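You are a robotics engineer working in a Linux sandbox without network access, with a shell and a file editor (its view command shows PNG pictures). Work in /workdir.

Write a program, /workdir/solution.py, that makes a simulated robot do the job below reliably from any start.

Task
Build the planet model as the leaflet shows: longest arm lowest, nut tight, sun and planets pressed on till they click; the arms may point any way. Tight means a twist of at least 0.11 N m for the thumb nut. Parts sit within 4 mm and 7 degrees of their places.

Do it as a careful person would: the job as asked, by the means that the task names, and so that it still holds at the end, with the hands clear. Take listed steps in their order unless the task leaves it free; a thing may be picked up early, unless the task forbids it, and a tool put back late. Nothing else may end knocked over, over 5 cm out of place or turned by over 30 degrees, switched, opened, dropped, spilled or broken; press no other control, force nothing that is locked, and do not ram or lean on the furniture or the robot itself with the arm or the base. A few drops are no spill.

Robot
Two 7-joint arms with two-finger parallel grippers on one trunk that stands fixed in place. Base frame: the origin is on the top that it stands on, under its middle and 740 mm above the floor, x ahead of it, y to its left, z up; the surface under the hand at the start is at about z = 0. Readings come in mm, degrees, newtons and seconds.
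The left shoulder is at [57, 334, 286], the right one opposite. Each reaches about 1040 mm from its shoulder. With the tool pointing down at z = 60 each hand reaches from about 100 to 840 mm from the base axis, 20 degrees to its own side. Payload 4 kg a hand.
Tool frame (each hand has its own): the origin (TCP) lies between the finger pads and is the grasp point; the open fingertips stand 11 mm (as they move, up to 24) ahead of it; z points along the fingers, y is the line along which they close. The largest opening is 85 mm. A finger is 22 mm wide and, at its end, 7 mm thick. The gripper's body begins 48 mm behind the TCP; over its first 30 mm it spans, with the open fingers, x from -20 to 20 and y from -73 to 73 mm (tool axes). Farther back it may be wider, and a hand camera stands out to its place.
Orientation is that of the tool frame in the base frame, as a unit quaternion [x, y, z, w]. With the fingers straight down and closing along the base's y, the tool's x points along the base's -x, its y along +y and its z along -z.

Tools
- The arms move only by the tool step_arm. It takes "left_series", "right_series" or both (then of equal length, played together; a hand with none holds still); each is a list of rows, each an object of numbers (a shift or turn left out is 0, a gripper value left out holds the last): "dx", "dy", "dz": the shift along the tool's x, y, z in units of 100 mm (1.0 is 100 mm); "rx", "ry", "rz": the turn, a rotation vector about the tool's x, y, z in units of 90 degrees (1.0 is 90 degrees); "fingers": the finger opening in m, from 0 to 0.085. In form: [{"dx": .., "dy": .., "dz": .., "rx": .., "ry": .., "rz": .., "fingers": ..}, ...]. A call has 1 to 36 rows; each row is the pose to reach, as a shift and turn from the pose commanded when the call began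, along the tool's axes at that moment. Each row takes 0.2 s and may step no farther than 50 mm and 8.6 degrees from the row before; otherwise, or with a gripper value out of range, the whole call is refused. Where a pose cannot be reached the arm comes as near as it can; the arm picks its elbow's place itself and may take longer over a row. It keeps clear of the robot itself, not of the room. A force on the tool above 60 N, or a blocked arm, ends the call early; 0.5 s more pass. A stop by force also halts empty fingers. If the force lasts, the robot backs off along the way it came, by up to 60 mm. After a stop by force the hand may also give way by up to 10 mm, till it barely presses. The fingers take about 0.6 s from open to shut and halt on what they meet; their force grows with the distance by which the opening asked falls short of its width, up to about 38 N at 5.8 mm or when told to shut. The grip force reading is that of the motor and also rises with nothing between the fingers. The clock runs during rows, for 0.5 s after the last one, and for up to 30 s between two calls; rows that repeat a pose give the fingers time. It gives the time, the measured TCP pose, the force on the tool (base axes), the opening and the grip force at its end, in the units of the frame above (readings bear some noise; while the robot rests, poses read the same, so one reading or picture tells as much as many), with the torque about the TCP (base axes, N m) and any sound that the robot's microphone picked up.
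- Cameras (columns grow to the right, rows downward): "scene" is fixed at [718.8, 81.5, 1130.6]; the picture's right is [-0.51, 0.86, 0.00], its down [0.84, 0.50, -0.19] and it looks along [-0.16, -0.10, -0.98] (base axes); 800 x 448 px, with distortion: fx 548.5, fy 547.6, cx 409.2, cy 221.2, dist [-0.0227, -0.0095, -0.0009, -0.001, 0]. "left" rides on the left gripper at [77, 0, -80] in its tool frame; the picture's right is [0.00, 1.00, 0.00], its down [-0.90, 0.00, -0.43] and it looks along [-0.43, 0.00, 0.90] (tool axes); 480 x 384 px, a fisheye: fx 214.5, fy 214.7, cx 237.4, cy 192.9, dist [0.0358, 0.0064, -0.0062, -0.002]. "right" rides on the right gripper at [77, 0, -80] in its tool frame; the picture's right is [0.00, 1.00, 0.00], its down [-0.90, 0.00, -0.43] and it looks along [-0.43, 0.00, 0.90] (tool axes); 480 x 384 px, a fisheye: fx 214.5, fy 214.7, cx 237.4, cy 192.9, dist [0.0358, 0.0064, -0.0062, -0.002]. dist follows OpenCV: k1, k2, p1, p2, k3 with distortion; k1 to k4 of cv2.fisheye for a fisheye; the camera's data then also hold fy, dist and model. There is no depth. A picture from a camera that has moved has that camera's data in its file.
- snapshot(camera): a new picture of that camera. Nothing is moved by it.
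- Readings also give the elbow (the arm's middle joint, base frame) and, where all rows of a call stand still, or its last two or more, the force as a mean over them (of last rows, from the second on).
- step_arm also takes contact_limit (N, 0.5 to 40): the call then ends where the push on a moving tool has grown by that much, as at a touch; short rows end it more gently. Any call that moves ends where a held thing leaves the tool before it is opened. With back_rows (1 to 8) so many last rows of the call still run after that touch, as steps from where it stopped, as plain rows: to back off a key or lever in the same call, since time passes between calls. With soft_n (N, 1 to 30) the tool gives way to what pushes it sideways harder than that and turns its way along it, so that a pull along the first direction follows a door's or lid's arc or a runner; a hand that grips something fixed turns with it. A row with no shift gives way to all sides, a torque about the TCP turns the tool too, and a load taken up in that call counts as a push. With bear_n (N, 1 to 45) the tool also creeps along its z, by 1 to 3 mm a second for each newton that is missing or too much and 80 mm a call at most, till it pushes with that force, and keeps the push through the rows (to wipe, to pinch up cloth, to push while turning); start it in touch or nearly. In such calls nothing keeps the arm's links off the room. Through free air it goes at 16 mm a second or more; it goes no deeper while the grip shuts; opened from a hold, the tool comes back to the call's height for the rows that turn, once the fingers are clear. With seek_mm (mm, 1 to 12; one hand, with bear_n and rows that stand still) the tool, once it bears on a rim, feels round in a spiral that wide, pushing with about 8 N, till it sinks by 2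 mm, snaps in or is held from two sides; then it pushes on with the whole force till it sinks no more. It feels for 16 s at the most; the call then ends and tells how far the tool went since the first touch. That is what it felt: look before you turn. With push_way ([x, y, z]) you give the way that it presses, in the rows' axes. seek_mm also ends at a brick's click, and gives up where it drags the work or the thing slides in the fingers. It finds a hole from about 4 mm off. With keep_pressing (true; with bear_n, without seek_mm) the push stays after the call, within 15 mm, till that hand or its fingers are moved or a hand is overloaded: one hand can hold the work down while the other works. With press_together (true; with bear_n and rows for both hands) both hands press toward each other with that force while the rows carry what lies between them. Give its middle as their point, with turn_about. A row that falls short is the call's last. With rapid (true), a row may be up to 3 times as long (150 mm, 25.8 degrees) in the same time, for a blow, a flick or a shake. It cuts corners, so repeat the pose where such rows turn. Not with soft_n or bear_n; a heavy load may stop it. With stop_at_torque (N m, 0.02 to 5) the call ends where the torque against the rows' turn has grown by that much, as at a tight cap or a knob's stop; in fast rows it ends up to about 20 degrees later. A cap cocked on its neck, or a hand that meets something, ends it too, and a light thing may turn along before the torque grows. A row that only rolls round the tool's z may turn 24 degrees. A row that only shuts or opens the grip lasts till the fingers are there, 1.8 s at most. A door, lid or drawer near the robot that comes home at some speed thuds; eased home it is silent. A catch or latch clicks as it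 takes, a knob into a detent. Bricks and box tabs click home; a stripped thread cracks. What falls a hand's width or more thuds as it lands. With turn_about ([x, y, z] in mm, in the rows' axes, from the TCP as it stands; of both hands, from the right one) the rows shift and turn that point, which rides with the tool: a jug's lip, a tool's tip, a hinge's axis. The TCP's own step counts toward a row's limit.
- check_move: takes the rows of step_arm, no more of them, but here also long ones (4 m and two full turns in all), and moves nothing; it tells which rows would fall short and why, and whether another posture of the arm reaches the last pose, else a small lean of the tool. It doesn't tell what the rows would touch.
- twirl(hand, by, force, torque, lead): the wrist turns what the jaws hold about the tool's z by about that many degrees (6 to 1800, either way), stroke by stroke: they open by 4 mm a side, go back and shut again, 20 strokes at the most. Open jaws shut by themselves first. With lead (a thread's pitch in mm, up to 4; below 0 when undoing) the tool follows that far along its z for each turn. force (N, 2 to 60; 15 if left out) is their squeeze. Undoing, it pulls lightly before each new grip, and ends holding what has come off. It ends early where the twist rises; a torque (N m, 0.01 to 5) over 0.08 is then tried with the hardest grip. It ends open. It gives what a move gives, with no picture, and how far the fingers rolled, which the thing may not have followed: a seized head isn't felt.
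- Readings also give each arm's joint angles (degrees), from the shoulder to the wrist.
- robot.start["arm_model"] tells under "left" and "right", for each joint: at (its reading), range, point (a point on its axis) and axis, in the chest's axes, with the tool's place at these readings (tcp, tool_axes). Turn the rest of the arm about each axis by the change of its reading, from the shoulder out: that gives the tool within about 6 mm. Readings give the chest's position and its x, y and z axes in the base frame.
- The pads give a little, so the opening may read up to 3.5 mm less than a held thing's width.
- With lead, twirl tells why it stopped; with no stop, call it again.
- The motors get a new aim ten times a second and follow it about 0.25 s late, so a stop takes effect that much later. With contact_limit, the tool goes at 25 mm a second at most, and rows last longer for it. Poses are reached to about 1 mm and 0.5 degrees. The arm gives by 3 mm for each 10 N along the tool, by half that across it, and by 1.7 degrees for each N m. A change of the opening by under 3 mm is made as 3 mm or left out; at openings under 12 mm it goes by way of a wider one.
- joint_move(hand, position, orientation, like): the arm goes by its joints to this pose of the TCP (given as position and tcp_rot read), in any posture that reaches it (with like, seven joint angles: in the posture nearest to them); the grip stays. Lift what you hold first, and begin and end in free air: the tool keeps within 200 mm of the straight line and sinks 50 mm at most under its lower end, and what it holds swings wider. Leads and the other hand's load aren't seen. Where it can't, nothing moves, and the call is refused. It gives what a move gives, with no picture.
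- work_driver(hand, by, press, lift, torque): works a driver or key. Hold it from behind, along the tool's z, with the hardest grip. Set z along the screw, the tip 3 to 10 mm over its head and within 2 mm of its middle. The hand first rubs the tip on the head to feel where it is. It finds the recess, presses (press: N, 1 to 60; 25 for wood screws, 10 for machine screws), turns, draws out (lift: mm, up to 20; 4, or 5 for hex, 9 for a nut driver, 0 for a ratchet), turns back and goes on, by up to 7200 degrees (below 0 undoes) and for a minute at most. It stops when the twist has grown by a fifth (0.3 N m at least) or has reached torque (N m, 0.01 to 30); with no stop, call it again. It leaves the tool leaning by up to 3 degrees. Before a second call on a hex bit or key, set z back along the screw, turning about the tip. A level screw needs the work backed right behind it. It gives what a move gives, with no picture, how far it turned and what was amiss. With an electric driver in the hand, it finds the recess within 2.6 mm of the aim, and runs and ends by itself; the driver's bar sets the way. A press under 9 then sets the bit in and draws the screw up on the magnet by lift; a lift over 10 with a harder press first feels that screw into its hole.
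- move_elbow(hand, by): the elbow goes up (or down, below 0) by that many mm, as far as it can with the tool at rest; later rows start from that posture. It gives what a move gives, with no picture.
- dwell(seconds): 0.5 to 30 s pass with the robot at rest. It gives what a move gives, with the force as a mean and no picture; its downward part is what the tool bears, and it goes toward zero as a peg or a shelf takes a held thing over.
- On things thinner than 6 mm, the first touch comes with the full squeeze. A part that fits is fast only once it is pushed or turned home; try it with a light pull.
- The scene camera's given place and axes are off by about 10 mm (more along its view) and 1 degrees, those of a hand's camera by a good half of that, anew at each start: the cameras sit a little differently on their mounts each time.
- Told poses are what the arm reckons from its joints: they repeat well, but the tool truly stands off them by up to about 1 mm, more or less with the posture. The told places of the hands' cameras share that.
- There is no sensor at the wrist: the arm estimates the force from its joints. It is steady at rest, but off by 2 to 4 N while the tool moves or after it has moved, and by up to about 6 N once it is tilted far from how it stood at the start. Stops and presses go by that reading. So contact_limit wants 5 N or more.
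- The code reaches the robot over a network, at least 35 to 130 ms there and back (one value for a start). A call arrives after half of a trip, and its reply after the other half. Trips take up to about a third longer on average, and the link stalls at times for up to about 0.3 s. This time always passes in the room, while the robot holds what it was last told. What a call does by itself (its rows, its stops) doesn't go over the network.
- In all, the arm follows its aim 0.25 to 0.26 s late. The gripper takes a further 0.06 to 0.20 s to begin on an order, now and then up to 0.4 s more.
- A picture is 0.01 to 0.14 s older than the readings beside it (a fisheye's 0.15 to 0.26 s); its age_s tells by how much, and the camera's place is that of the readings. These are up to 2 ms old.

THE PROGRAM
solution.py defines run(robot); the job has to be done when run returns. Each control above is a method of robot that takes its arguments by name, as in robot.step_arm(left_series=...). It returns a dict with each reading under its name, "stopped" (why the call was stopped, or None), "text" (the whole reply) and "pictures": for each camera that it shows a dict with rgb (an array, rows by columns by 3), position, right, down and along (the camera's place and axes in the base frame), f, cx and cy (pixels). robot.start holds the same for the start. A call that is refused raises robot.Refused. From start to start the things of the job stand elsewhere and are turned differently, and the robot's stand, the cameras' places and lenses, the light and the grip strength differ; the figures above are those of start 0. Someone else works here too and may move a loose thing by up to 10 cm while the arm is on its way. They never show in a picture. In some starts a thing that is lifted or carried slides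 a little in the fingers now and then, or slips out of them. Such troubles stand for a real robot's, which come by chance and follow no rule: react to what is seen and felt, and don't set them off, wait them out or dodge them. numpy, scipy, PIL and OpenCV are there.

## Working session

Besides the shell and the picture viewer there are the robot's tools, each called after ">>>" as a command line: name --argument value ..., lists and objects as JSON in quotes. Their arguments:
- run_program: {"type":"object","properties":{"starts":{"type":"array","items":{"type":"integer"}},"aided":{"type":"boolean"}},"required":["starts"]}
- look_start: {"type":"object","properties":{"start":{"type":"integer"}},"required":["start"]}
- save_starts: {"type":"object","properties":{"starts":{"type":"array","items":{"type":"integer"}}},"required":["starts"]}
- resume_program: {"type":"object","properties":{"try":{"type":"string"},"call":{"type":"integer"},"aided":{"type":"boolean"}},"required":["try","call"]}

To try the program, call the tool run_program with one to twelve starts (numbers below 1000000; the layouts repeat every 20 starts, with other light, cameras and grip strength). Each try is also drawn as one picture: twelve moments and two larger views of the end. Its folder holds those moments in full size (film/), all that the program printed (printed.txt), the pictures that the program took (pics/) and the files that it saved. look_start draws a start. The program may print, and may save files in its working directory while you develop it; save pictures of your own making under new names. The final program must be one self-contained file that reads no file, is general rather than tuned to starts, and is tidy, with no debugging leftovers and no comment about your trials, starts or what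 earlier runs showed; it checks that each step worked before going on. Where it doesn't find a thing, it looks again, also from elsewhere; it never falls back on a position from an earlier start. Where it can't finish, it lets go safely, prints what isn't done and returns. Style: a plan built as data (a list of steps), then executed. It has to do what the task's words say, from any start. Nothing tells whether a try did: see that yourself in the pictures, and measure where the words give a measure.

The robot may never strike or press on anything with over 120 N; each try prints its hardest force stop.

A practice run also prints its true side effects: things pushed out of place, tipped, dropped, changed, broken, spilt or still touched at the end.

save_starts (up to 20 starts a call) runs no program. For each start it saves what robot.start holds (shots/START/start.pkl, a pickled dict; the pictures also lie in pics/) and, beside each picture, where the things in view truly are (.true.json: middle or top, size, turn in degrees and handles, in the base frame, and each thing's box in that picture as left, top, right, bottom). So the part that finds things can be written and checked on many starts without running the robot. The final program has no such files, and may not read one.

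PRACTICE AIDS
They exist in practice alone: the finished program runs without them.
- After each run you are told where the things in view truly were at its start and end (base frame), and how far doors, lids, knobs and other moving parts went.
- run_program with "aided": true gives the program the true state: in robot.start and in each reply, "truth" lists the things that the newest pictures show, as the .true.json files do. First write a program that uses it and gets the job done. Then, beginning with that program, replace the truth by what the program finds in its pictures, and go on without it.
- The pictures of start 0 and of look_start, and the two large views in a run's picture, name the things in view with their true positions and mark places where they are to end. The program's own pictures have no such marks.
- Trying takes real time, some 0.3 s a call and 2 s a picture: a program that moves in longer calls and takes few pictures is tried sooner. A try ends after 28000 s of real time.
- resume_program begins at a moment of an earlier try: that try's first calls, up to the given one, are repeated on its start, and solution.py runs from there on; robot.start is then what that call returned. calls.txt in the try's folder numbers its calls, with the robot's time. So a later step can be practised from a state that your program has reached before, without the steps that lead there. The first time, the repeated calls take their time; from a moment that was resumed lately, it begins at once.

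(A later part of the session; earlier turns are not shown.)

```bash
cd /workdir/dev; cat p6_model.py
```

```text
# ---------------------------------------------------------------- the model's parts, and finding them

HUB_RADIUS, HUB_HEIGHT, BAR_WIDTH = 25.0, 9.1, 12.0
COLLAR_SEAT = FIRST_SEAT + 8 * HUB_HEIGHT + 6.0
NUT_SEAT, THREAD_LENGTH, THREAD_PITCH = COLLAR_SEAT + 13.0, 6.0, 1.0
GRIP_PITCHES = (0, -10, 10, -20, 20, -32, 32, -45, 45, 60)
PLAN_STEP = 1.5
CLEAR_CONTRAST = (0.35, 0.15, 0.2)


class Plan:
    """The table and the board, or else the dial, seen from above at several heights, without the things that are known."""

    def __init__(self, views, room, known, middle, reach, dial=None):
        self.views = [view.without(np.concatenate([known, room.leaflet_filling()])) for view in views]
        self.bench, middle = room.bench, room.bench.to_local(middle)[:2]
        self.low = np.maximum(middle - reach, np.maximum(room.table[0], -room.board[:2] - 260) - 30)
        self.grid = plan_grid(room.bench, self.low, np.minimum(middle + reach, room.table[1] + 30), PLAN_STEP, 0.0)
        self.grid[..., 2] = room.floor_height(self.grid)
        local = room.bench.to_local(self.grid)[..., :2]
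        off_board = (np.abs(local) - room.board[:2]).max(-1)
        self.likely = ((local > room.table[0]) & (local < room.table[1])).all(-1) * np.interp(off_board, (140, 200), (1.0, 0.6))
        self.free, self.pictures = (room.wall_distance(self.grid) > 0).astype(np.uint8), {}
        if dial is not None:
            self.grid[..., 2] = DIAL_TOP
            self.likely = 0.8 * (np.linalg.norm(self.grid[..., :2] - dial[:2], axis=-1) < DIAL_RADIUS)

    def pixels(self, points):
        return (self.bench.to_local(points)[..., :2] - self.low)[..., ::-1] / PLAN_STEP

    def tones(self, height):
        if height not in self.pictures:
            self.pictures[height] = plan_picture(self.views, self.grid + UP * height, 330)
        return np.where(self.free[..., None], self.pictures[height], np.float32("nan"))

    def peaks(self, score, least, apart):
        """The places where a score is at its highest, best first."""
        score = disc(score, 0, 0.2 * apart) * self.likely
        highest = score == ndimage.maximum_filter(score, 2 * int(apart / PLAN_STEP) + 1)
        cells = np.argwhere(highest & (score > least))
        return sorted(((score[tuple(cell)], self.grid[tuple(cell)]) for cell in cells), key=lambda peak: -peak[0])

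    def pegs(self):
        """Small things that stand on the mat, as balls."""
        tones = self.tones(4)
        middle, round_it = seen_mean(tones, 0, 2), seen_mean(tones, 6.5, 9.5)
        score = contrast(middle, round_it) * np.isfinite(middle[..., 0]) * disc(likeness(tones, (-0.15, 0, 0), (0.5, 0.08, 0.08)), 6.5, 9.5) ** 3
        return np.reshape([[*(spot + UP * 4), 4.0] for _, spot in self.peaks(score, 0.4, 6) if spot[2] > 0], (-1, 4))

    def take_out(self, part):
        for ball in part.filling():
            cv2.circle(self.free, self.pixels(ball[:3]).round().astype(int).tolist(), round(ball[3] / PLAN_STEP + 1), 0, -1)


def disc(image, inner, outer):
    return ring_mean(image, inner / PLAN_STEP, outer / PLAN_STEP)


def seen_mean(tones, inner, outer):
    seen = disc(np.isfinite(tones).astype(np.float32), inner, outer)
    return disc(np.nan_to_num(tones), inner, outer) / np.where(seen > 0.4, seen, np.float32("nan"))


def contrast(a, b):
    """From 0 for equal tones towards 1 for clearly different ones."""
    return np.tanh(np.nan_to_num(np.linalg.norm((a - b) / CLEAR_CONTRAST, axis=-1), nan=0.6))


def ring_filling(radius, size, count):
    return np.column_stack([circle(np.zeros(3), UP, radius, count)[0], np.full(count, size)])


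def seen_share(views, points, tone, spread):
    """How much these points have a tone in the views, and the share of them that is visible."""
    tones = np.concatenate([view.tones(points(view.eye)) for view in views])
    visible = np.isfinite(tones[:, 0])
    return likeness(tones, tone, spread).sum() / max(visible.sum(), 1), visible.mean()


class Part:
    """A piece of the model. Its frame lies in the middle of its body, with z along its hole."""

    hole, leeway, least_sure = 0.0, (4, 4, 3, 0.01, 0.01, 0.01), 0.27
    leeway_in_hand = (0.5, 0.15, 0.7, 0.01, 0.01, 0.01)

    def __init__(self, name, radius, half_height, tone, spread):
        self.name, self.radius, self.half_height, self.tone, self.spread = name, radius, half_height, tone, spread
        self.balls, self.depth = np.array([[0, 0, 0, radius]]), min(half_height - 1.5, 9.0)
        self.pose = self.last_seen = self.holder = self.grip = self.taken = self.width = None
        self.mounted = self.clicked = self.stood_upright = False
        self.not_at, self.poor_grips = [], []

    def filling(self, pose=None):
        """Balls (x, y, z, radius) that fill the part."""
        return np.column_stack([(pose or self.pose).to_world(self.balls[:, :3]), self.balls[:, 3]])

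    def colour(self, views, pose):
        """How much of the part's colour is at a pose, and how much of that place the views show."""
        return seen_share(views, lambda eye: circle(pose.p, eye - pose.p, 0.55 * self.radius, 16)[0], self.tone, self.spread)

    def shows_at(self, views, pose):
        colour, seen = self.colour(views, pose)
        return seen > 0.15 and colour > 0.25

    def match(self, plan):
        """How much each place of the plan has this part's colour and hole, and differs from all that is round it."""
        tones = plan.tones(min((9, 13, 24), key=lambda height: abs(height - self.half_height * (2 if self.hole else 1))))
        body = (self.hole and self.hole + 1.5, 0.8 * self.radius)
        inside, near = seen_mean(tones, *body), seen_mean(tones, 0, 2)
        shifts = circle(np.zeros(3), UP, (self.radius + 3.5) / PLAN_STEP, 12)[0][:, :2].round().astype(int)
        apart = np.sort([contrast(np.roll(near, shift, (0, 1)), inside) for shift in shifts], 0)[1:4].mean(0)
        blurred = 0.85 * likeness(tones, 0.65 * np.array(self.tone), self.spread) * (self.radius < 10)
        score = disc(np.maximum(likeness(tones, self.tone, self.spread), blurred), *body) * apart
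        return score * np.clip(0.6 + 0.6 * np.nan_to_num(inside - near)[..., 0], 0.6, 1) if self.hole else score

    def candidates(self, plan):
        return [(score, Pose(spot + UP * self.half_height)) for score, spot in plan.peaks(self.match(plan), 0.2, self.radius)]

    def ways_to_lie(self, pose):
        return [pose]

    def fit_once(self, views, pose, reaches):
        return fit_pose(views, self.outline, pose, self.leeway, reaches)

    def fit(self, views, pose):
        """The part's pose from its outline, beginning with each way in which it may lie there."""
        best, chosen = 0.0, pose
        for guess in self.ways_to_lie(pose):
            fitted, quality = self.fit_once(views, guess, (6, 4, 2.5))
            if quality > best + 0.02:
                best, chosen = quality, fitted
            if best > 0.85:
                break
        return self.fit_once(views, chosen, (2.5, 1.5))

    def search(self, plan):
        """The likeliest pose in a plan, or None; the place where the part was seen last counts for more."""
        sure, chosen = self.least_sure, None
        candidates = [(score * (1.4 if self.last_seen is not None and norm(rough.p - self.last_seen) < 12 else 1), rough)
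                      for score, rough in self.candidates(plan) if all(norm(rough.p - spot) > 10 for spot in self.not_at)]
        for score, rough in sorted(candidates, key=lambda entry: -entry[0])[:6]:
            if score > sure:
                pose, quality = self.fit(best_views(plan.views, rough.p, 3), rough)
                if score * quality > sure:
                    sure, chosen = score * quality, pose
        return chosen

    def fit_in_hand(self, view):
        """Correct how the part sits between the fingers: near where it was taken, unless it has slid."""
        guess, spread = view.tool @ Pose(self.taken, self.grip.R), np.r_[self.leeway_in_hand, 30 / self.radius]
        pose, quality = fit_pose([view], self.outline, guess, spread, (5, 3, 2, 1.5), view.tool.R)
        if quality < 0.55 or norm(pose.p - guess.p) > 1.3:
            tries = [fit_pose([view], self.outline, guess.shifted(view.tool.R[:, 2] * slid), spread * (2.5, 1, 4, 1, 1, 1, 1),
                              (7, 4, 2.5, 1.5), view.tool.R) for slid in (0, 5)]
            pose, quality = max(tries + [(pose, quality - 0.03)], key=lambda entry: entry[1])
            if quality > 0.3:
                self.taken = view.tool.to_local(pose.p)
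        if quality > 0.3:
            self.grip = view.tool.inverse() @ pose
        return quality

    def hole_axes(self):
        return [self.pose.R[:, 2]]

    def grips(self):
        """Ways to take the part as (cost, the tool's pose, width): across its hole, and as nearly along it as can be."""
        for axis in self.hole_axes():
            for yaw, pitch in itertools.product([*range(0, 360, 15), bearing(axis), bearing(-axis)], GRIP_PITCHES):
                R = tool_axes(yaw, pitch)
                left_over = angle_between(axis, -R[:, 2]) + 60 * abs(axis @ R[:, 1])
                for depth, offset in itertools.product(sorted({self.depth, min(self.depth, 3.5)}), (0, -3, 3, -6, 6)):
                    tcp = self.pose.p - R @ [offset, 0, tip_reach(2 * self.radius) - depth]
                    cost = left_over + 0.25 * abs(pitch) + 0.25 * offset ** 2 + 1.5 * (self.depth - depth)
                    yield cost, Pose(tcp, R), 2 * self.radius


class Ball(Part):
    """The socket opens towards -z."""

    def __init__(self, name, radius, tone, spread, socket=2.3, pin_depth=6.0):
        super().__init__(name, radius, radius - 0.3, tone, spread)
        self.body, self.socket, self.pin_depth = radius, socket, pin_depth

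    @property
    def rise(self):
        """How high the mounted ball's middle is over the top of its pin."""
        return self.half_height - self.pin_depth

    def outline(self, eye):
        return sphere_outline(np.zeros(3), self.radius, eye)

    def middle_from_below(self, view, guess):
        """Where the other hand's camera sees the held ball; the two hands disagree by a few millimetres."""
        def body(eye):
            return sphere_outline(np.zeros(3), self.body, eye)

        starts = [guess, *circle(guess, view.eye - guess, 2.5, 6)[0]]
        fits = [fit_pose([view.variant(rgb=view.whole)], body, Pose(start), (2, 2, 2, 0.01, 0.01, 0.01), (6, 4, 3, 2)) for start in starts]
        return max(fits, key=lambda fit: fit[1])[0].p

    def find_socket(self, views, middle):
        """The direction from the ball's middle to a dark spot of the socket's size, or None where none is seen."""
        number = np.arange(1500) + 0.5
        height, angle = 1 - number / 750, number * math.pi * (3 - math.sqrt(5))
        directions = np.column_stack([np.sqrt(1 - height ** 2) * np.cos(angle), np.sqrt(1 - height ** 2) * np.sin(angle), height])
        sunk = self.body - (1.8 if self.holder else 0.5)
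        apart = np.arccos(np.clip(directions @ directions.T, -1, 1)) * sunk / self.socket
        spot, round_it, points = apart < 0.75, (apart > 1.3) & (apart < 2.0), middle + sunk * directions
        darkness, weights = np.zeros(len(points)), np.full(len(points), 0.05)
        for view in views:
            facing = (unit(view.eye - points) * directions).sum(1)
            light = tone_of(sample(view.whole if self.holder else view.rgb, view.project(points)))[:, 0]
            seen = np.isfinite(light) & (facing > 0.25)
            inside, outside = (area @ np.where(seen, light, 0) / np.maximum(area @ seen.astype(float), 1) for area in (spot, round_it))
            weight = facing.clip(0) ** 2 * (spot @ seen.astype(float) > 0.7 * spot.sum(1))
            darkness, weights = darkness + weight * (outside - inside), weights + weight
        darkness /= weights
        if darkness.max() < (0.75 if self.holder else 0.4):
            return None
        return unit(((darkness - 0.7 * darkness.max()).clip(0) * (apart[darkness.argmax()] < 1.5)) @ directions)


class RingedBall(Ball):
    """Saturn: the radius is that of the ring."""

    leeway = (4, 4, 3, 10, 10, 0.01)

    def __init__(self, name, radius, tone, spread):
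        super().__init__(name, radius, tone, spread)
        self.body, self.half_height = 12.0, 11.7
        self.balls = np.concatenate([[[0, 0, 0, self.body]], ring_filling(radius - 2.5, 2.5, 24)])

    def outline(self, eye):
        rim = arc(np.zeros(3), UP, self.radius, eye, 180 if abs(unit(eye)[2]) > 0.65 else 135, 48)
        return joined(rim, arc(np.zeros(3), eye, self.body, UP * eye[2] + 1e-3, 75, 16))

    def ways_to_lie(self, pose):
        return [pose] + [Pose(pose.p, turn(25 * heading(angle))) for angle in range(0, 360, 60)]


class Ring(Part):
    hole, leeway, least_sure = 4.5, (4, 4, 3, 12, 12, 12), 0.13
    leeway_in_hand = (0.6, 0.15, 0.8, 0.5, 4, 0.01)

    def __init__(self, name, radius, half_height, seat, tone, spread):
        super().__init__(name, radius, half_height, tone, spread)
        self.seat, self.balls = seat, ring_filling(radius - half_height + 1, half_height, 10)

    def outline(self, eye):
        return drum_outline(self.radius, self.half_height, self.hole, eye)

    def ways_to_lie(self, pose):
        leaning = [Pose(pose.p + UP * 2, turn(30 * heading(angle))) for angle in range(0, 360, 45)]
        on_edge = [Pose(pose.p + UP * (self.radius - self.half_height), turn(90 * heading(angle))) for angle in range(0, 180, 30)]
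        return [pose] + leaning + on_edge

    def fit_once(self, views, pose, reaches):
        """The fit counts for less where the hole would have to show dark and doesn't."""
        pose, quality = super().fit_once(views, pose, reaches)
        dark = []
        for view in views:
            facing = unit(pose.to_local(view.eye))[2]
            face = pose.to_world(UP * math.copysign(self.half_height, facing))
            hole, rim = (view.tones(circle(face, pose.R[:, 2], radius, 12)[0])[:, 0].mean() for radius in (2, 7.5))
            dark.append(np.clip((rim - hole) / 0.4, 0, 1) if abs(facing) > 0.4 else 0.6)
        return pose, quality * (0.5 + 0.5 * np.mean(np.nan_to_num(dark, nan=0.6)))

    def shows_at(self, views, pose):
        return super().shows_at(views, pose) and fit_pose(views, self.outline, pose, (1, 1, 1.5, 0.01, 0.01, 0.01), (3, 2, 1.5))[1] > 0.44

    def hole_axes(self):
        return [axis for axis in (self.pose.R[:, 2], -self.pose.R[:, 2]) if axis[2] > -0.3]


class Arm(Part):
    """The bar runs along x; at its end the riser carries the pin for the planet."""

    hole, leeway, least_sure = 4.5, (4, 4, 4, 8, 8, 4), 0.18
    leeway_in_hand = (0.7, 0.5, 1.0, 2, 5, 2)

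    def __init__(self, name, level, reach, tone, spread):
        super().__init__(name, HUB_RADIUS, HUB_HEIGHT / 2, (0.1, 0.25, -0.76), (0.7, 0.08, 0.15))
        self.reach, self.bar_tone, self.bar_spread = reach, tone, spread
        self.seat = FIRST_SEAT + (level + 0.5) * HUB_HEIGHT
        self.pin = np.array([reach, 0, PIN_TOP - self.seat])
        bar = [(x, y, 0, 3) for x in np.arange(reach + 3, HUB_RADIUS, -5) for y in (-3, 3)]
        riser = [(reach, 0, z, 3) for z in np.arange(self.pin[2] - 3, 3, -4)]
        self.balls = np.concatenate([ring_filling(20.5, 4.5, 22), ring_filling(12, 4.5, 10), bar, riser])

    def bar_outline(self, eye, start):
        end = self.reach + 5
        return joined(*(line((start, y, z), (end, y, z), int(min(end - start, 100) / 3))
                        for y in (-6, 6) for z in [-2.5 if eye[1] * y > 36 else 2.5]))

    def outline(self, eye):
        return joined(drum_outline(HUB_RADIUS - 0.25, self.half_height - 0.3, self.hole, eye), self.bar_outline(eye, HUB_RADIUS + 3))

    def pin_outline(self, eye):
        """The pin, the riser and the bar's end, counted from the pin's top."""
        foot, cap, root = -UP * 6, -UP * 2, -UP * min(self.pin[2] - 4, 50)
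        points, directions = self.bar_outline(eye + self.pin, max(HUB_RADIUS + 3, self.reach - 30))
        return joined(rod_outline(root, foot, 3, eye, int(norm(root - foot) / 3)), rod_outline(foot + UP, cap, 2, eye, 4),
                      arc(cap, eye - cap, 2, UP, 80, 12), (points - self.pin, directions))

    def shows_at(self, views, pose):
        bar = pose.to_world(line((HUB_RADIUS + 3, 0, 2.5), (self.reach + 4, 0, 2.5), 30)[0])
        colour, seen = seen_share(views, lambda eye: bar, self.bar_tone, self.bar_spread)
        return seen > 0.15 and colour > 0.25

    def ways_to_lie(self, pose):
        return [pose] + [Pose(at_height(pose.p, height), turn(14 * heading(angle)) @ pose.R)
                         for height in (11, 19) for angle in range(0, 360, 90)]

    def bar_scores(self, tones_at, hub):
        """For each whole degree of heading, how much a bar of this arm's colour stands out there."""
        lines = np.array([[(x, y, 0) for x in np.linspace(HUB_RADIUS + 4, self.reach + 4, 30)] for y in (-3, 3, -10, 10)])
        seen = tones_at(hub + np.array([lines @ turn(UP * angle).T for angle in range(360)]))
        edges = likeness(seen[:, :2], self.bar_tone, self.bar_spread) * contrast(seen[:, :2], seen[:, 2:]) ** 2
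        return np.sqrt(edges.mean(-1).prod(1))

    def candidates(self, plan):
        """Brass hubs, each with the headings in which this arm's bar may leave it."""
        tones, found = seen_mean(plan.tones(9), 0, 1), []
        for score, spot in plan.peaks(self.match(plan), 0.25, HUB_RADIUS):
            bar = self.bar_scores(lambda points: sample(tones, plan.pixels(points)), spot)
            for angle in np.flatnonzero((bar == ndimage.maximum_filter1d(bar, 31, mode="wrap")) & (bar > 0.15)):
                found.append((score * bar[angle], Pose(spot + UP * self.half_height, turn(UP * angle))))
        return sorted(found, key=lambda entry: -entry[0])

    def grips(self):
        """By the bar with the camera over the hub, or by the hub's rim; the tool follows the arm's tilt if it can."""
        tilt = rotvec_of(turn_onto(self.pose.R[:, 2], UP))
        post = self.pose.to_world(line((0, 0, 0), UP * (POST_TOP - self.seat), 25)[0])
        places = [(abs(x - 47) / 2, (x, 0, 0), 180, BAR_WIDTH) for x in (47, 40, 55, 70) if x < self.reach - 24]
        places += [(self.reach / 4 + abs(yaw) / 15, (0, 0, 0), yaw, 2 * HUB_RADIUS) for yaw in range(-180, 180, 15)]
        leans = [(level, 0) for level in (0, 0.5, 1)[:1 + 2 * (norm(tilt) > 2)]] + [(0, pitch) for pitch in (12, -12, 24, -24)]
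        for (cost, place, yaw, width), (level, pitch), depth in itertools.product(places, leans, (3.5, 2.5, 1.5)):
            R = turn(level * tilt) @ self.pose.R @ tool_axes(yaw, pitch)
            tip = self.pose.to_world(place) + self.pose.R[:, 2] * (11 * math.sin(math.radians(abs(pitch))) - depth)
            tool, boxes = Pose(tip - R[:, 2] * tip_reach(width), R), gripper_boxes(width)
            meets_post = box_distance(tool.to_local(post)[:, None], boxes[:, :3], boxes[:, 3:]).min() < 7.5
            yield cost + level * norm(tilt) + 1.5 * abs(pitch) + 8 * (3.5 - depth) + 60 * meets_post, tool, width


def model_parts():
    """All parts by name, the easiest to tell first."""
    planets = {  # radius, its pin's distance from the post, tone, spread of the tone
        "Neptune": (10.3, 205, (-0.1, 0.14, 0.68), (0.7, 0.15, 0.2)),
        "Uranus": (10.3, 181, (0.1, -0.64, 0.0), (0.7, 0.2, 0.12)),
        "Saturn": (19.8, 150, (0.2, 0.21, -0.68), (0.7, 0.08, 0.2)),
        "Jupiter": (15.3, 116, (0.1, 0.53, -0.47), (0.7, 0.12, 0.15)),
        "Mars": (7.8, 92, (-0.2, 0.83, -0.08), (0.7, 0.25, 0.15)),
        "Earth": (9.3, 73, (-0.15, -0.44, 0.35), (0.7, 0.2, 0.4)),
        "Venus": (8.6, 54, (0.55, 0.07, -0.04), (0.45, 0.08, 0.1)),
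        "Mercury": (7.3, 36, (-0.55, 0.31, -0.24), (0.5, 0.08, 0.11))}
    parts = [Arm(f"{name} arm", level, *planet[1:]) for level, (name, planet) in enumerate(planets.items())]
    parts += [Ball("sun", 24.0, (0.1, 0.35, -1.05), (0.7, 0.18, 0.25), socket=4.0, pin_depth=13.0)]
    parts += [(RingedBall if name == "Saturn" else Ball)(name, planet[0], *planet[2:]) for name, planet in planets.items()]
    parts[-1:-1] = [Ring("collar", 10.8, 6.0, COLLAR_SEAT, (-0.05, 0.24, -0.68), (0.7, 0.08, 0.16)),
                    Ring("nut", 13.6, 7.0, NUT_SEAT + THREAD_LENGTH, (-0.7, 0.03, 0.02), (0.5, 0.07, 0.08))]
    return {part.name: part for part in parts}
```

```bash
cd /workdir/dev; cat p7_shop.py
```

```text
# ---------------------------------------------------------------- moving about without touching anything

CARRY_HEIGHT = 200.0


def viewing_pose(target, distance, axes, back=10.0, aside=0.0):
    """The tool's pose that shows a point at this distance from the camera, back degrees towards the fingers."""
    ahead = np.array([77 - distance * math.sin(math.radians(back)), aside, distance * math.cos(math.radians(back)) - 80])
    return Pose(target - axes @ ahead, axes)


class Workshop:
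    """The two hands and all that is known about the things around them."""

    def __init__(self, robot):
        readings = {name: value for name, value in robot.start.items() if name.startswith(("left_", "right_"))}
        self.robot, self.hands = robot, [Hand(robot, side, readings) for side in ("left", "right")]
        self.room = self.post = None
        self.parts, self.pegs, self.parked = model_parts(), np.zeros((0, 4)), {}

    def other(self, hand):
        return self.hands[hand is self.hands[0]]

    def nearer_hands(self, point):
        return sorted(self.hands, key=lambda hand: -point[1] * hand.links.column[1])

    def held_by(self, hand):
        return [part for part in self.parts.values() if part.holder is hand]

    def obstacles(self, without=()):
        """Balls (x, y, z, radius) that fill the post, the pegs and all parts that are not held."""
        post = [[*at_height(self.post, z), 4.5] for z in np.arange(POST_TOP - 4, FIRST_SEAT, -5)]
        parts = [part.filling() for part in self.parts.values() if part.pose and not part.holder and part not in without]
        return np.concatenate([post, self.pegs] + parts)

    def ground_distance(self, points):
        from_post = np.linalg.norm(points[..., :2] - self.post[:2], axis=-1)
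        dial = np.maximum(from_post - DIAL_RADIUS - 1, points[..., 2] - np.where(from_post < 28, FIRST_SEAT, DIAL_TOP))
        return np.minimum(self.room.floor_distance(points), dial)

    def gripper_room(self, pose, gap, obstacles):
        """The room that the gripper has at a pose beyond what it needs; the pads need least."""
        boxes = gripper_boxes(gap)
        needed = np.array([1.0] * 4 + [4.0] * 4 + [4.5] * 7)
        corners = pose.to_world(box_points(boxes))
        room = min((self.ground_distance(corners).min(1) - needed + 0.4).min(),
                   (self.room.wall_distance(corners).min(1) - needed - 8).min())
        near = obstacles[np.linalg.norm(obstacles[:, :3] - pose.p + 150 * pose.R[:, 2], axis=1) < 250]
        if len(near):
            gaps = box_distance(pose.to_local(near[:, :3])[:, None], boxes[:, :3], boxes[:, 3:]) - near[:, 3:]
            room = min(room, (gaps - needed).min())
        return room

    def arm_room(self, hand, pose, mind_other=True):
        """The degrees or millimetres that the arm has to spare at a pose; below zero it cannot be there."""
        q = hand.links.solve(pose)
        if q is None:
            return -99.0
        links = hand.links.middle_line(q)
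        room = min(hand.links.slack(q) - 3, self.room.wall_distance(links[:-5]).min() - 75, links[:-5, 2].min() - 90)
        if mind_other and self.other(hand) in self.parked:
            room = min(room, np.linalg.norm(links[:, None] - self.parked[self.other(hand)][1], axis=-1).min() - 140)
        return room

    def load_room(self, balls, obstacles):
        """The room that a part with this filling would have."""
        between = np.linalg.norm(balls[:, None, :3] - obstacles[:, :3], axis=-1) - obstacles[:, 3]
        nearest = [between.min(1), self.ground_distance(balls[:, :3]), self.room.wall_distance(balls[:, :3]) - 8]
        return (np.minimum.reduce(nearest) - balls[:, 3]).min()

    def room_at(self, hand, pose, obstacles, gap=None):
        loads = [self.load_room(part.filling(pose @ part.grip), obstacles) for part in self.held_by(hand)]
        return min([self.gripper_room(pose, hand.gap if gap is None else gap, obstacles)] + loads)

    def can_stay(self, hand, pose, gap=None, room=8):
        return self.arm_room(hand, pose) > 2 and self.room_at(hand, pose, self.obstacles(), gap) > room

    def is_free(self, hand, way, gap, mind_other=True):
        """Close to things, the hand may only go straight up and down or along its fingers."""
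        obstacles, start = self.obstacles(), hand.pose
        least = min(-3, self.arm_room(hand, start, mind_other) - 3)
        for goal in way:
            shift, poses = goal.p - start.p, hand.between(start, goal, 12)
            straight = min(norm(shift[:2]), norm((shift @ goal.R)[:2])) < 4 and turned(goal.R, start.R) < 6
            ends = min(self.room_at(hand, end, obstacles, gap) for end in (start, goal))
            needed = np.clip(ends - 1.5, -np.inf if straight else 5, 12)
            if (any(self.arm_room(hand, pose, mind_other) < least for pose in poses[::-3])
                    or any(self.room_at(hand, pose, obstacles, gap) < needed for pose in poses)):
                return False
            start = goal
        return True

    def ways(self, hand, goal):
        """Lists of poses that lead to a goal: straight, by way of more and more height, and by way of the post."""
        yield [goal]
        start, heights = hand.pose, (130, CARRY_HEIGHT, 260, 330, 420)
        for detour, height, back_first, back_last in itertools.product((False, True), heights, (0, 60), (0, 60, 100)):
            first, last = backed(start, back_first), backed(goal, back_last)
            up, down = (Pose(at_height(end.p, max(end.p[2], height)), end.R) for end in (first, last))
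            over_post = Pose(at_height(self.post, height), tool_axes(self.outward(hand, self.post)))
            way = [first, up] + [over_post] * detour + [down] * (back_last < 100) + [last]
            yield [pose for pose, before in zip(way, [start] + way)
                   if all(norm(pose.p - twin.p) + turned(pose.R, twin.R) > 1 for twin in (before, goal))] + [goal]

    def way_to(self, hand, goal, gap=None, mind_other=True):
        return next((way for way in self.ways(hand, goal) if self.is_free(hand, way, max(hand.gap, gap or 0), mind_other)), None)

    def elbow_leeway(self, hand, way):
        """How far the elbow may swing out on a way without coming near a wall or straightening the wrist."""
        postures = [q for q in map(hand.links.solve, [hand.pose] + hand.path(way)) if q is not None]
        from_walls = [self.room.wall_distance(hand.links.forward(q)[1][3]) - 85 for q in postures]
        from_flipping = [5 * (q[5] - 10) for q in postures if q[5] * math.cos(math.radians(q[4])) < 12]
        return min(from_walls + from_flipping + [160.0])

    def travel(self, hand, goal, gap=None, mind_other=True):
        if mind_other:
            self.park(self.other(hand))
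        way = self.way_to(hand, goal, gap, mind_other)
        if not way:
            raise Trouble(f"the {hand.side} hand has no free way to {goal.p.round()}")
        hand.move(*way, gap=gap, leeway=self.elbow_leeway(hand, way))

    def park_at(self, hand, pose):
        """Set where a hand waits while the other one works."""
        self.parked[hand] = pose, hand.links.middle_line(hand.links.solve(pose))

    @contextlib.contextmanager
    def parked_at(self, hand, pose):
        usual = self.parked[hand]
        self.park_at(hand, pose)
        try:
            yield
        finally:
            self.parked[hand] = usual

    def park(self, hand):
        pose = self.parked[hand][0]
        if norm(pose.p - hand.pose.p) > 10:
            self.travel(hand, pose, mind_other=False)

    def outward(self, hand, point):
        """The yaw at which the camera faces away from the shoulder and the last joint is at its middle."""
        return bearing(point - hand.links.column)

    def look_at(self, point, distance, hands=None, yaw=None, aside=0.0):
        """A list with a view of a point from above, by the first hand and pose that can give it; or an empty one."""
        for pitch, farther, swing in itertools.product((0, 20, 40, -20), (0, 40, 100), (0, 45, -45, 90, -90, 140, -140)):
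            for hand in hands or self.nearer_hands(point):
                axes = tool_axes((self.outward(hand, point) if yaw is None else yaw) + swing, pitch)
                pose, gap = viewing_pose(point, distance + farther, axes, aside=aside), None if self.held_by(hand) else 85
                if self.can_stay(hand, pose, gap) and self.way_to(hand, pose, gap):
                    self.travel(hand, pose, gap)
                    return [hand.look()]
        return []

    def choose_parking(self):
        for hand in self.hands:
            angles = np.sign(hand.links.column[1]) * np.array([30, 15, 0])
            poses = (Pose(hand.links.column + 320 * heading(angle) + UP * 440, tool_axes(angle)) for angle in angles)
            self.park_at(hand, next((pose for pose in poses if self.can_stay(hand, pose, 85)), hand.pose))

    def find_room(self):
        """Find the model's base, the board and the leaflet, and turn both cameras outward."""
        views = [View(hand, self.robot.start["pictures"][hand.side]) for hand in self.hands]
        for hand in self.hands:
            hand.swing_to(Pose(at_height(hand.pose.p, 350), tool_axes(self.outward(hand, hand.pose.p))))
            views.append(hand.look())
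        self.post = find_dial(views)
        if self.post is None:
            raise Trouble("the model's base is not to be seen")
        for hand in self.hands:
            balance_colours(hand, [view for view in views if view.hand is hand], self.post)
        self.room = Room(views, self.post, [hand.links.column for hand in self.hands] + [np.zeros(3)])
        self.choose_parking()
        return views

    def calibrate(self, hand):
        """Look at the dial from several sides to learn how this hand's camera truly sits."""
        views, dial = [], self.post + UP * DIAL_TOP
        for yaw, pitch, distance, back, aside in ((70, 0, 260, 10, 0), (0, 0, 260, 15, -110), (0, 0, 200, 0, 0),
                                                  (0, 0, 260, 15, 110), (0, 25, 260, 15, 0), (-70, 0, 340, 10, 0),
                                                  (-70, 0, 210, 5, 0)):
            pose = viewing_pose(dial, distance, tool_axes(self.outward(hand, dial) + yaw, pitch), back, aside)
            if self.can_stay(hand, pose) and self.way_to(hand, pose):
                self.travel(hand, pose)
                views.append(hand.look())
        self.post = fit_mount(hand, views)
        balance_colours(hand, views, self.post)
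        return views

    def survey(self, hand, distance=290.0, rows=5):
        """Views of the board and the table round it, on this hand's side."""
        depth, length, _ = self.room.board
        spots = [(x, y) for number, y in enumerate(np.linspace(-length - 70, length + 30, rows))
                 for x in (-depth - 30, depth - 60)[::1 if number % 2 else -1]]
        points = [self.room.bench.to_world([x, y, 0]) for x, y in spots]
        points = [point for point in points if self.nearer_hands(point)[0] is hand]
        return [view for point in points[::1 if hand.side == "left" else -1] for view in self.look_at(point, distance)]
```

```bash
cd /workdir/dev; cat p8_skills.py
```

```text
# ---------------------------------------------------------------- finding, taking and turning over parts

OPENING = 16.0
MOST_LEAN = 47.0
GOOD_GRASP = 25.0


Grasp = collections.namedtuple("Grasp", "cost hand pose width")


class NoRoom(Trouble):
    """Other things keep the gripper from a part."""


class Handling(Workshop):
    def loose_parts(self):
        return [part for part in self.parts.values() if not part.mounted and not part.holder]

    def base_filling(self, radius):
        spots = [(x, y) for x, y in itertools.product(range(-80, 81, 8), repeat=2) if math.hypot(x, y) < radius - 5]
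        return np.array([[*(self.post + (x, y, DIAL_TOP - 8)), 8.0] for x, y in spots])

    def ground(self, part):
        """A part cannot lie deeper than on the dial, the mat or the table."""
        on_dial = norm((part.pose.p - self.post)[:2]) < DIAL_RADIUS - 8
        lowest = (DIAL_TOP if on_dial else self.room.floor_height(part.pose.p, -8)) + part.half_height
        part.pose = part.pose.shifted(UP * max(0.0, lowest - part.pose.p[2]))

    def search_plan(self, plan, parts):
        for part in parts:
            part.pose = part.search(plan)
            if part.pose:
                self.ground(part)
                plan.take_out(part)

    def find(self, views, wanted, middle, reach):
        """Search the views for these loose parts, within reach of a point; those not found become unknown."""
        for part in wanted:
            part.last_seen, part.pose = part.pose.p if part.pose else part.last_seen, None
        self.pegs = self.pegs[np.abs(self.room.bench.to_local(self.pegs[:, :3]) - self.room.bench.to_local(middle)).max(1) > reach / 2]
        for arms in (True, False):
            plan = Plan(views, self.room, np.concatenate([self.obstacles(), self.base_filling(DIAL_RADIUS)]), middle, reach)
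            self.search_plan(plan, [part for part in wanted if isinstance(part, Arm) == arms])
        pegs = plan.pegs()
        self.pegs = np.concatenate([self.pegs, pegs[np.linalg.norm(pegs[:, :2] - middle[:2], axis=1) < 0.7 * reach]])
        missing = [part for part in wanted if not part.pose]
        if missing and norm(middle - self.post) < reach + DIAL_RADIUS:
            known = np.concatenate([self.obstacles(), self.base_filling(HUB_RADIUS + 5)])
            self.search_plan(Plan(views, self.room, known, self.post, 2 * DIAL_RADIUS, self.post), missing)

    def take_stock(self):
        """Calibrate both cameras, look over the whole table and find every part."""
        views = self.find_room()
        for hand in self.hands:
            views += self.calibrate(hand) + self.survey(hand)
        self.room = Room(views, self.post, self.room.columns)
        self.find(views, self.loose_parts(), self.post, 1400)

    def is_gone(self, views, part):
        others = self.obstacles(without=[part])
        colour, seen = part.colour([view.without(others) for view in views], part.pose)
        return seen > 0.5 and colour < 0.2

    def review(self, views, part, middle, reach=170.0):
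        """Find a part anew, and with it any neighbour that is no longer where it was."""
        moved = [other for other in self.loose_parts()
                 if other is part or not other.pose or norm(other.pose.p - middle) < reach and self.is_gone(views, other)]
        self.find(views, moved, middle, reach)

    def search_for(self, part):
        """Look for a lost part round where it was, and then all over the table and from all sides under the model."""
        if part.last_seen is not None:
            views = [view for aside in (-70, 70) for view in self.look_at(at_height(part.last_seen, 0), 300, aside=aside)]
            self.review(views, part, part.last_seen, 260)
        for distance, rows in ((290, 5), (220, 8)):
            if not part.pose:
                views = [view for hand in self.hands for view in self.survey(hand, distance, rows)]
                views += [view for angle in range(distance, distance + 360, 90) for view in self.look_at(self.post + 70 * heading(angle), distance)]
                self.review(views, part, self.post, 1400)
        if not part.pose:
            part.not_at.clear()
            raise Trouble(f"{part.name} is nowhere to be seen")

    def locate(self, part):
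        """Measure from close by how a loose part lies; returns the views."""
        for _ in range(4):
            if not part.pose:
                self.search_for(part)
            before, grasp = part.pose, self.choose_grasp(part, rough=True)
            hands, yaw = ([grasp.hand], yaw_of(grasp.pose.R)) if grasp else (None, None)
            views = [view for aside in (-50, 50) for view in self.look_at(before.p, 165, hands, yaw, aside) or self.look_at(before.p, 165)]
            self.review(views, part, before.p)
            if part.pose and norm(part.pose.p - before.p) < 25:
                if isinstance(part, Ball):
                    self.orient_ball(part, views, before)
                return views
            part.not_at.append(before.p)
        raise Trouble(f"{part.name} is not where it seemed to be")

    def orient_ball(self, ball, views, before):
        """A socket that does not show from above points downward: as it did before, or straight down."""
        others = self.obstacles(without=[ball])
        socket = ball.find_socket([view.without(others) for view in views], ball.pose.p)
        if socket is not None:
            ball.pose = Pose(ball.pose.p, turn_onto(-UP, socket))
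        elif not isinstance(ball, RingedBall):
            axis = before.R[:, 2] if before.R[2, 2] < 0.93 else UP
            ball.pose = Pose(ball.pose.p, turn_onto(UP, unit(at_height(axis, max(axis[2], 0.45)))))

    def pin_of(self, part):
        """The top of the pin or post that a part goes on."""
        arm = self.parts.get(f"{part.name} arm")
        return arm.pose.to_world(arm.pin) if arm else at_height(self.post, POST_TOP)

    def reach_over(self, hand, point):
        """The room that an arm has with its tool pointing down at a point."""
        return self.arm_room(hand, Pose(point + UP * 25, tool_axes(self.outward(hand, point))))

    def choose_grasp(self, part, rough=False, ignoring=()):
        """The best way to take a part that the gripper has room for, or None."""
        others, everything = self.obstacles(without=[part, *ignoring]), self.obstacles(without=ignoring)
        handicap = {hand: 6 * rank + 50 * (self.reach_over(hand, self.pin_of(part)) < 7)
                    for rank, hand in enumerate(self.nearer_hands(part.pose.p))}
        best, chosen = np.inf, None
        for cost, pose, width in sorted(part.grips(), key=lambda grip: grip[0]):
            if cost >= best or rough and best < GOOD_GRASP:
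                break
            cost += 25 * sum(turned(pose.R, R) < 25 for R in part.poor_grips)
            tight = pose.shifted(UP * 3 * rough)
            if cost >= best or min(self.gripper_room(tight, width, others), self.gripper_room(tight, width + OPENING, everything)) < 0:
                continue
            cost += 3 * max(0, 6 - self.gripper_room(pose.shifted(UP * 6), width + OPENING, others))
            for hand in self.hands:
                total = cost + handicap[hand] + (turned(pose.R, hand.pose.R) if norm(hand.pose.p - pose.p) < 200 else 180) / 30
                if total < best:
                    slack = min(self.arm_room(hand, backed(pose, by)) for by in (0, 45, 145))
                    total += max(0, 25 - slack) / 3
                    if slack > 2 and total < best and min(self.gripper_room(backed(pose, by), width + OPENING, everything) for by in (15, 30, 45)) > 0:
                        best, chosen = total, Grasp(total, hand, pose, width)
        return chosen

    def pick(self, part):
        views = self.locate(part)
        grasp = self.choose_grasp(part)
        if not grasp:
            self.pegs = self.pegs[np.linalg.norm(self.pegs[:, :3] - part.pose.p, axis=1) > 60]
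            grasp = self.choose_grasp(part)
        if not grasp:
            raise NoRoom(f"there is no room to take {part.name}")
        _, hand, pose, width = grasp
        part.poor_grips.append(pose.R)
        self.travel(hand, backed(pose, 45), width + OPENING)
        view, planned = hand.look(), part.pose
        if self.is_gone([view], part):
            part.last_seen, part.pose, part.poor_grips = planned.p, None, []
            raise Trouble(f"{part.name} has been moved")
        others = self.obstacles(without=[part])
        part.pose = part.fit_once([seen.without(others) for seen in views + [view]], planned, (2.5, 1.5))[0]
        pose = pose.shifted(at_height(part.pose.p - planned.p, 0))
        if isinstance(part, Ball) and angle_between(part.pose.R[:, 2], UP) < 5:
            part.pose = Pose(part.pose.p)
        hand.move(backed(pose, 22))
        touched = hand.feel(pose, 7)["stopped"]
        if touched and norm(hand.pose.p - pose.p) > 2.5:
            hand.move(backed(pose, 45))
            raise Trouble(f"the fingers met something beside {part.name}")
        hand.settle(backed(hand.pose, 0.7) if touched else pose, 0.7)
        hand.fingers(0)
        if not width - 3.8 < hand.gap < width + 1.8:
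            held = hand.gap
            hand.fingers(width + OPENING)
            hand.move(backed(pose, 45))
            part.not_at += [part.pose.p] * (held < 9)
            raise Trouble(f"the fingers shut to {held:.0f} mm instead of holding {part.name}")
        part.holder, part.width, part.grip = hand, hand.gap, hand.pose.inverse() @ part.pose
        part.grip.p[1] *= isinstance(part, Arm) and width == BAR_WIDTH
        part.taken, part.stood_upright = part.grip.p, part.pose.R[2, 2] > 0.985
        part.not_at.clear()
        self.lift(hand)
        part.poor_grips.clear()

    def lift(self, hand, by=45.0):
        """Straight up if that is free, else back along the fingers."""
        ways = [[hand.pose.shifted(UP * by)], [hand.pose.shifted(UP * 2), backed(hand.pose, by).shifted(UP * 2)]]
        hand.move(*next((way for way in ways if self.is_free(hand, way, hand.gap)), ways[1]))
        self.check_hold(hand)

    def check_hold(self, hand):
        for part in self.held_by(hand):
            if hand.gap < part.width - 3.0:
                part.last_seen, part.pose, part.holder = hand.pose.p, None, None
                raise Trouble(f"{part.name} slipped out of the fingers")

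    def let_go(self, part, resting, opening=OPENING):
        """Open a little so that the part comes to rest between the fingers, then further, and draw back."""
        hand = part.holder
        part.pose, part.holder = resting, None
        hand.fingers(max(part.width + 4, 12), 4)
        hand.fingers(part.width + opening)
        self.lift(hand)

    def showing_poses(self, ball):
        """Poses in which the hands face each other, with a held ball before the free hand's camera."""
        holder, viewer = ball.holder, self.other(ball.holder)
        side, obstacles = np.sign(holder.links.column[1]), self.obstacles()
        for y, x, height in itertools.product((0, -80, 80), (450, 510, 390, 570), (250, 310, 370)):
            frame = Pose((x, y, height), turn([0, 25, 0]))
            looking, axes = frame @ Pose((0, side * 60, 0), tool_axes(side * 90, 90)), frame.R @ tool_axes(-side * 90, 80)
            showing = Pose(looking.to_world([62, 0, -15 + 2 * max(0, ball.radius - 12)]) - axes @ ball.grip.p, axes)
            if (all(self.arm_room(hand, pose, False) > 8 and self.room_at(hand, pose, obstacles, gap) > 15
                    for hand, pose, gap in ((holder, showing, None), (viewer, looking, 85), (viewer, backed(looking, 110), 85)))
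                    and self.way_to(holder, showing) and self.way_to(viewer, backed(looking, 110), 85, False)):
                return showing, looking
        raise Trouble(f"there is no room to look under {ball.name}")

    def inspect_socket(self, ball):
        """Show a held ball to the other hand's camera, to see which way its socket points."""
        holder, viewer = ball.holder, self.other(ball.holder)
        showing, looking = self.showing_poses(ball)
        self.travel(holder, showing)
        ball.fit_in_hand(holder.look())
        self.travel(viewer, backed(looking, 110), 85, mind_other=False)
        viewer.move(looking)
        view = viewer.look()
        viewer.move(backed(looking, 110))
        self.check_hold(holder)
        socket = ball.find_socket([view], ball.middle_from_below(view, (holder.pose @ ball.grip).p))
        if socket is None:
            axis = ball.grip.R[:, 2]
            ball.grip, ball.stood_upright = Pose(ball.grip.p, turn_onto(UP, unit(at_height(axis + [1e-3, 0, 0], max(axis[2], 0.0))))), False
        elif angle_between(socket @ holder.pose.R, -ball.grip.R[:, 2]) > 16 or not ball.stood_upright:
            ball.grip, ball.stood_upright = Pose(ball.grip.p, turn_onto(-UP, socket @ holder.pose.R)), False

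    def righted(self, part):
        """The tool's axes and height that leave a held part on the mat as nearly upright as the fingers allow."""
        axis = part.grip.R[:, 2] * (np.sign(-part.grip.R[2, 2]) if isinstance(part, Ring) else 1)
        righting = rotvec_of(turn_onto(axis, -UP))
        may_fall = 3.5 if norm(righting) > 45 or not isinstance(part, Ball) else -0.4
        for share in np.linspace(min(1, 50 / (norm(righting) + 1e-6)), 0, 20):
            R = POINTING_DOWN @ turn(share * righting)
            balls = part.filling(Pose(np.zeros(3), R) @ part.grip)
            lowest_part, lowest_finger = (balls[:, 2] - balls[:, 3]).min(), (box_points(gripper_boxes(part.width + 4)) @ R.T)[..., 2].min()
            if lowest_part - lowest_finger < may_fall:
                break
        height = BOARD_TOP - min(lowest_part + 0.3, lowest_finger - 0.6)
        return R, height, height + lowest_part - BOARD_TOP

    def roomy_spots(self, hand):
        """Spots of the mat, first those that are free all round, handy for both hands and near this one."""
        spots = plan_grid(self.room.bench, 35 - self.room.board[:2], self.room.board[:2] - 35, 35, BOARD_TOP).reshape(-1, 3)
        obstacles = self.obstacles()
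        apart = np.linalg.norm(spots[:, None, :2] - obstacles[:, :2], axis=-1)
        roomy = np.minimum.reduce([apart.min(1) * 3, apart[:, obstacles[:, 2] > 20].min(1), self.room.wall_distance(spots) - 40,
                                   np.linalg.norm(spots - self.post, axis=1) - DIAL_RADIUS])
        awkward = sum((np.abs(np.linalg.norm(spots - either.links.column, axis=1) - 510) - 130).clip(0) for either in self.hands)
        merit = roomy.clip(max=110) - awkward / 5 - np.linalg.norm(spots - hand.pose.p, axis=1) / 25
        return spots[np.argsort(-merit - 999 * (roomy > 30))][:50]

    def regrasp_cost(self, part, pose):
        """How good the next grasp of a held part would be if it lay at this pose."""
        held = part.holder
        part.holder, part.pose = None, pose
        grasp = self.choose_grasp(part)
        part.holder = held
        return grasp.cost if grasp else 999.0

    def set_down(self, part):
        """Put a held part on the mat, more upright than it was, where it can be taken better."""
        hand, obstacles = part.holder, self.obstacles()
        R, height, fall = self.righted(part)
        choices = []
        for spot, yaw in itertools.product(self.roomy_spots(hand), (0, 180, 90, -90, 45, -45, 135, -135)):
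            axes = turn(UP * (self.outward(hand, spot) + yaw)) @ R
            pose = Pose(at_height(spot - axes @ part.grip.p, height), axes)
            if (sum(spot is choice[1] for choice in choices) < 3 and self.arm_room(hand, pose) > 8
                    and self.room_at(hand, pose.shifted(UP * 6), obstacles, part.width + OPENING) > 4
                    and self.can_stay(hand, pose.shifted(UP * 30), room=15) and self.way_to(hand, pose.shifted(UP * 15))):
                choices.append((self.regrasp_cost(part, (pose @ part.grip).shifted(-UP * fall)), spot, pose))
                if choices[-1][0] < GOOD_GRASP + 3 * len(choices) or len(choices) > 20:
                    break
        if not choices:
            raise Trouble(f"there is no room to put {part.name} down")
        pose = min(choices, key=lambda choice: choice[0])[2]
        self.travel(hand, pose.shifted(UP * 15))
        hand.move(pose.shifted(UP * 5))
        hand.feel(pose, 6, 1.5)
        self.let_go(part, (hand.pose @ part.grip).shifted(-UP * fall))
```

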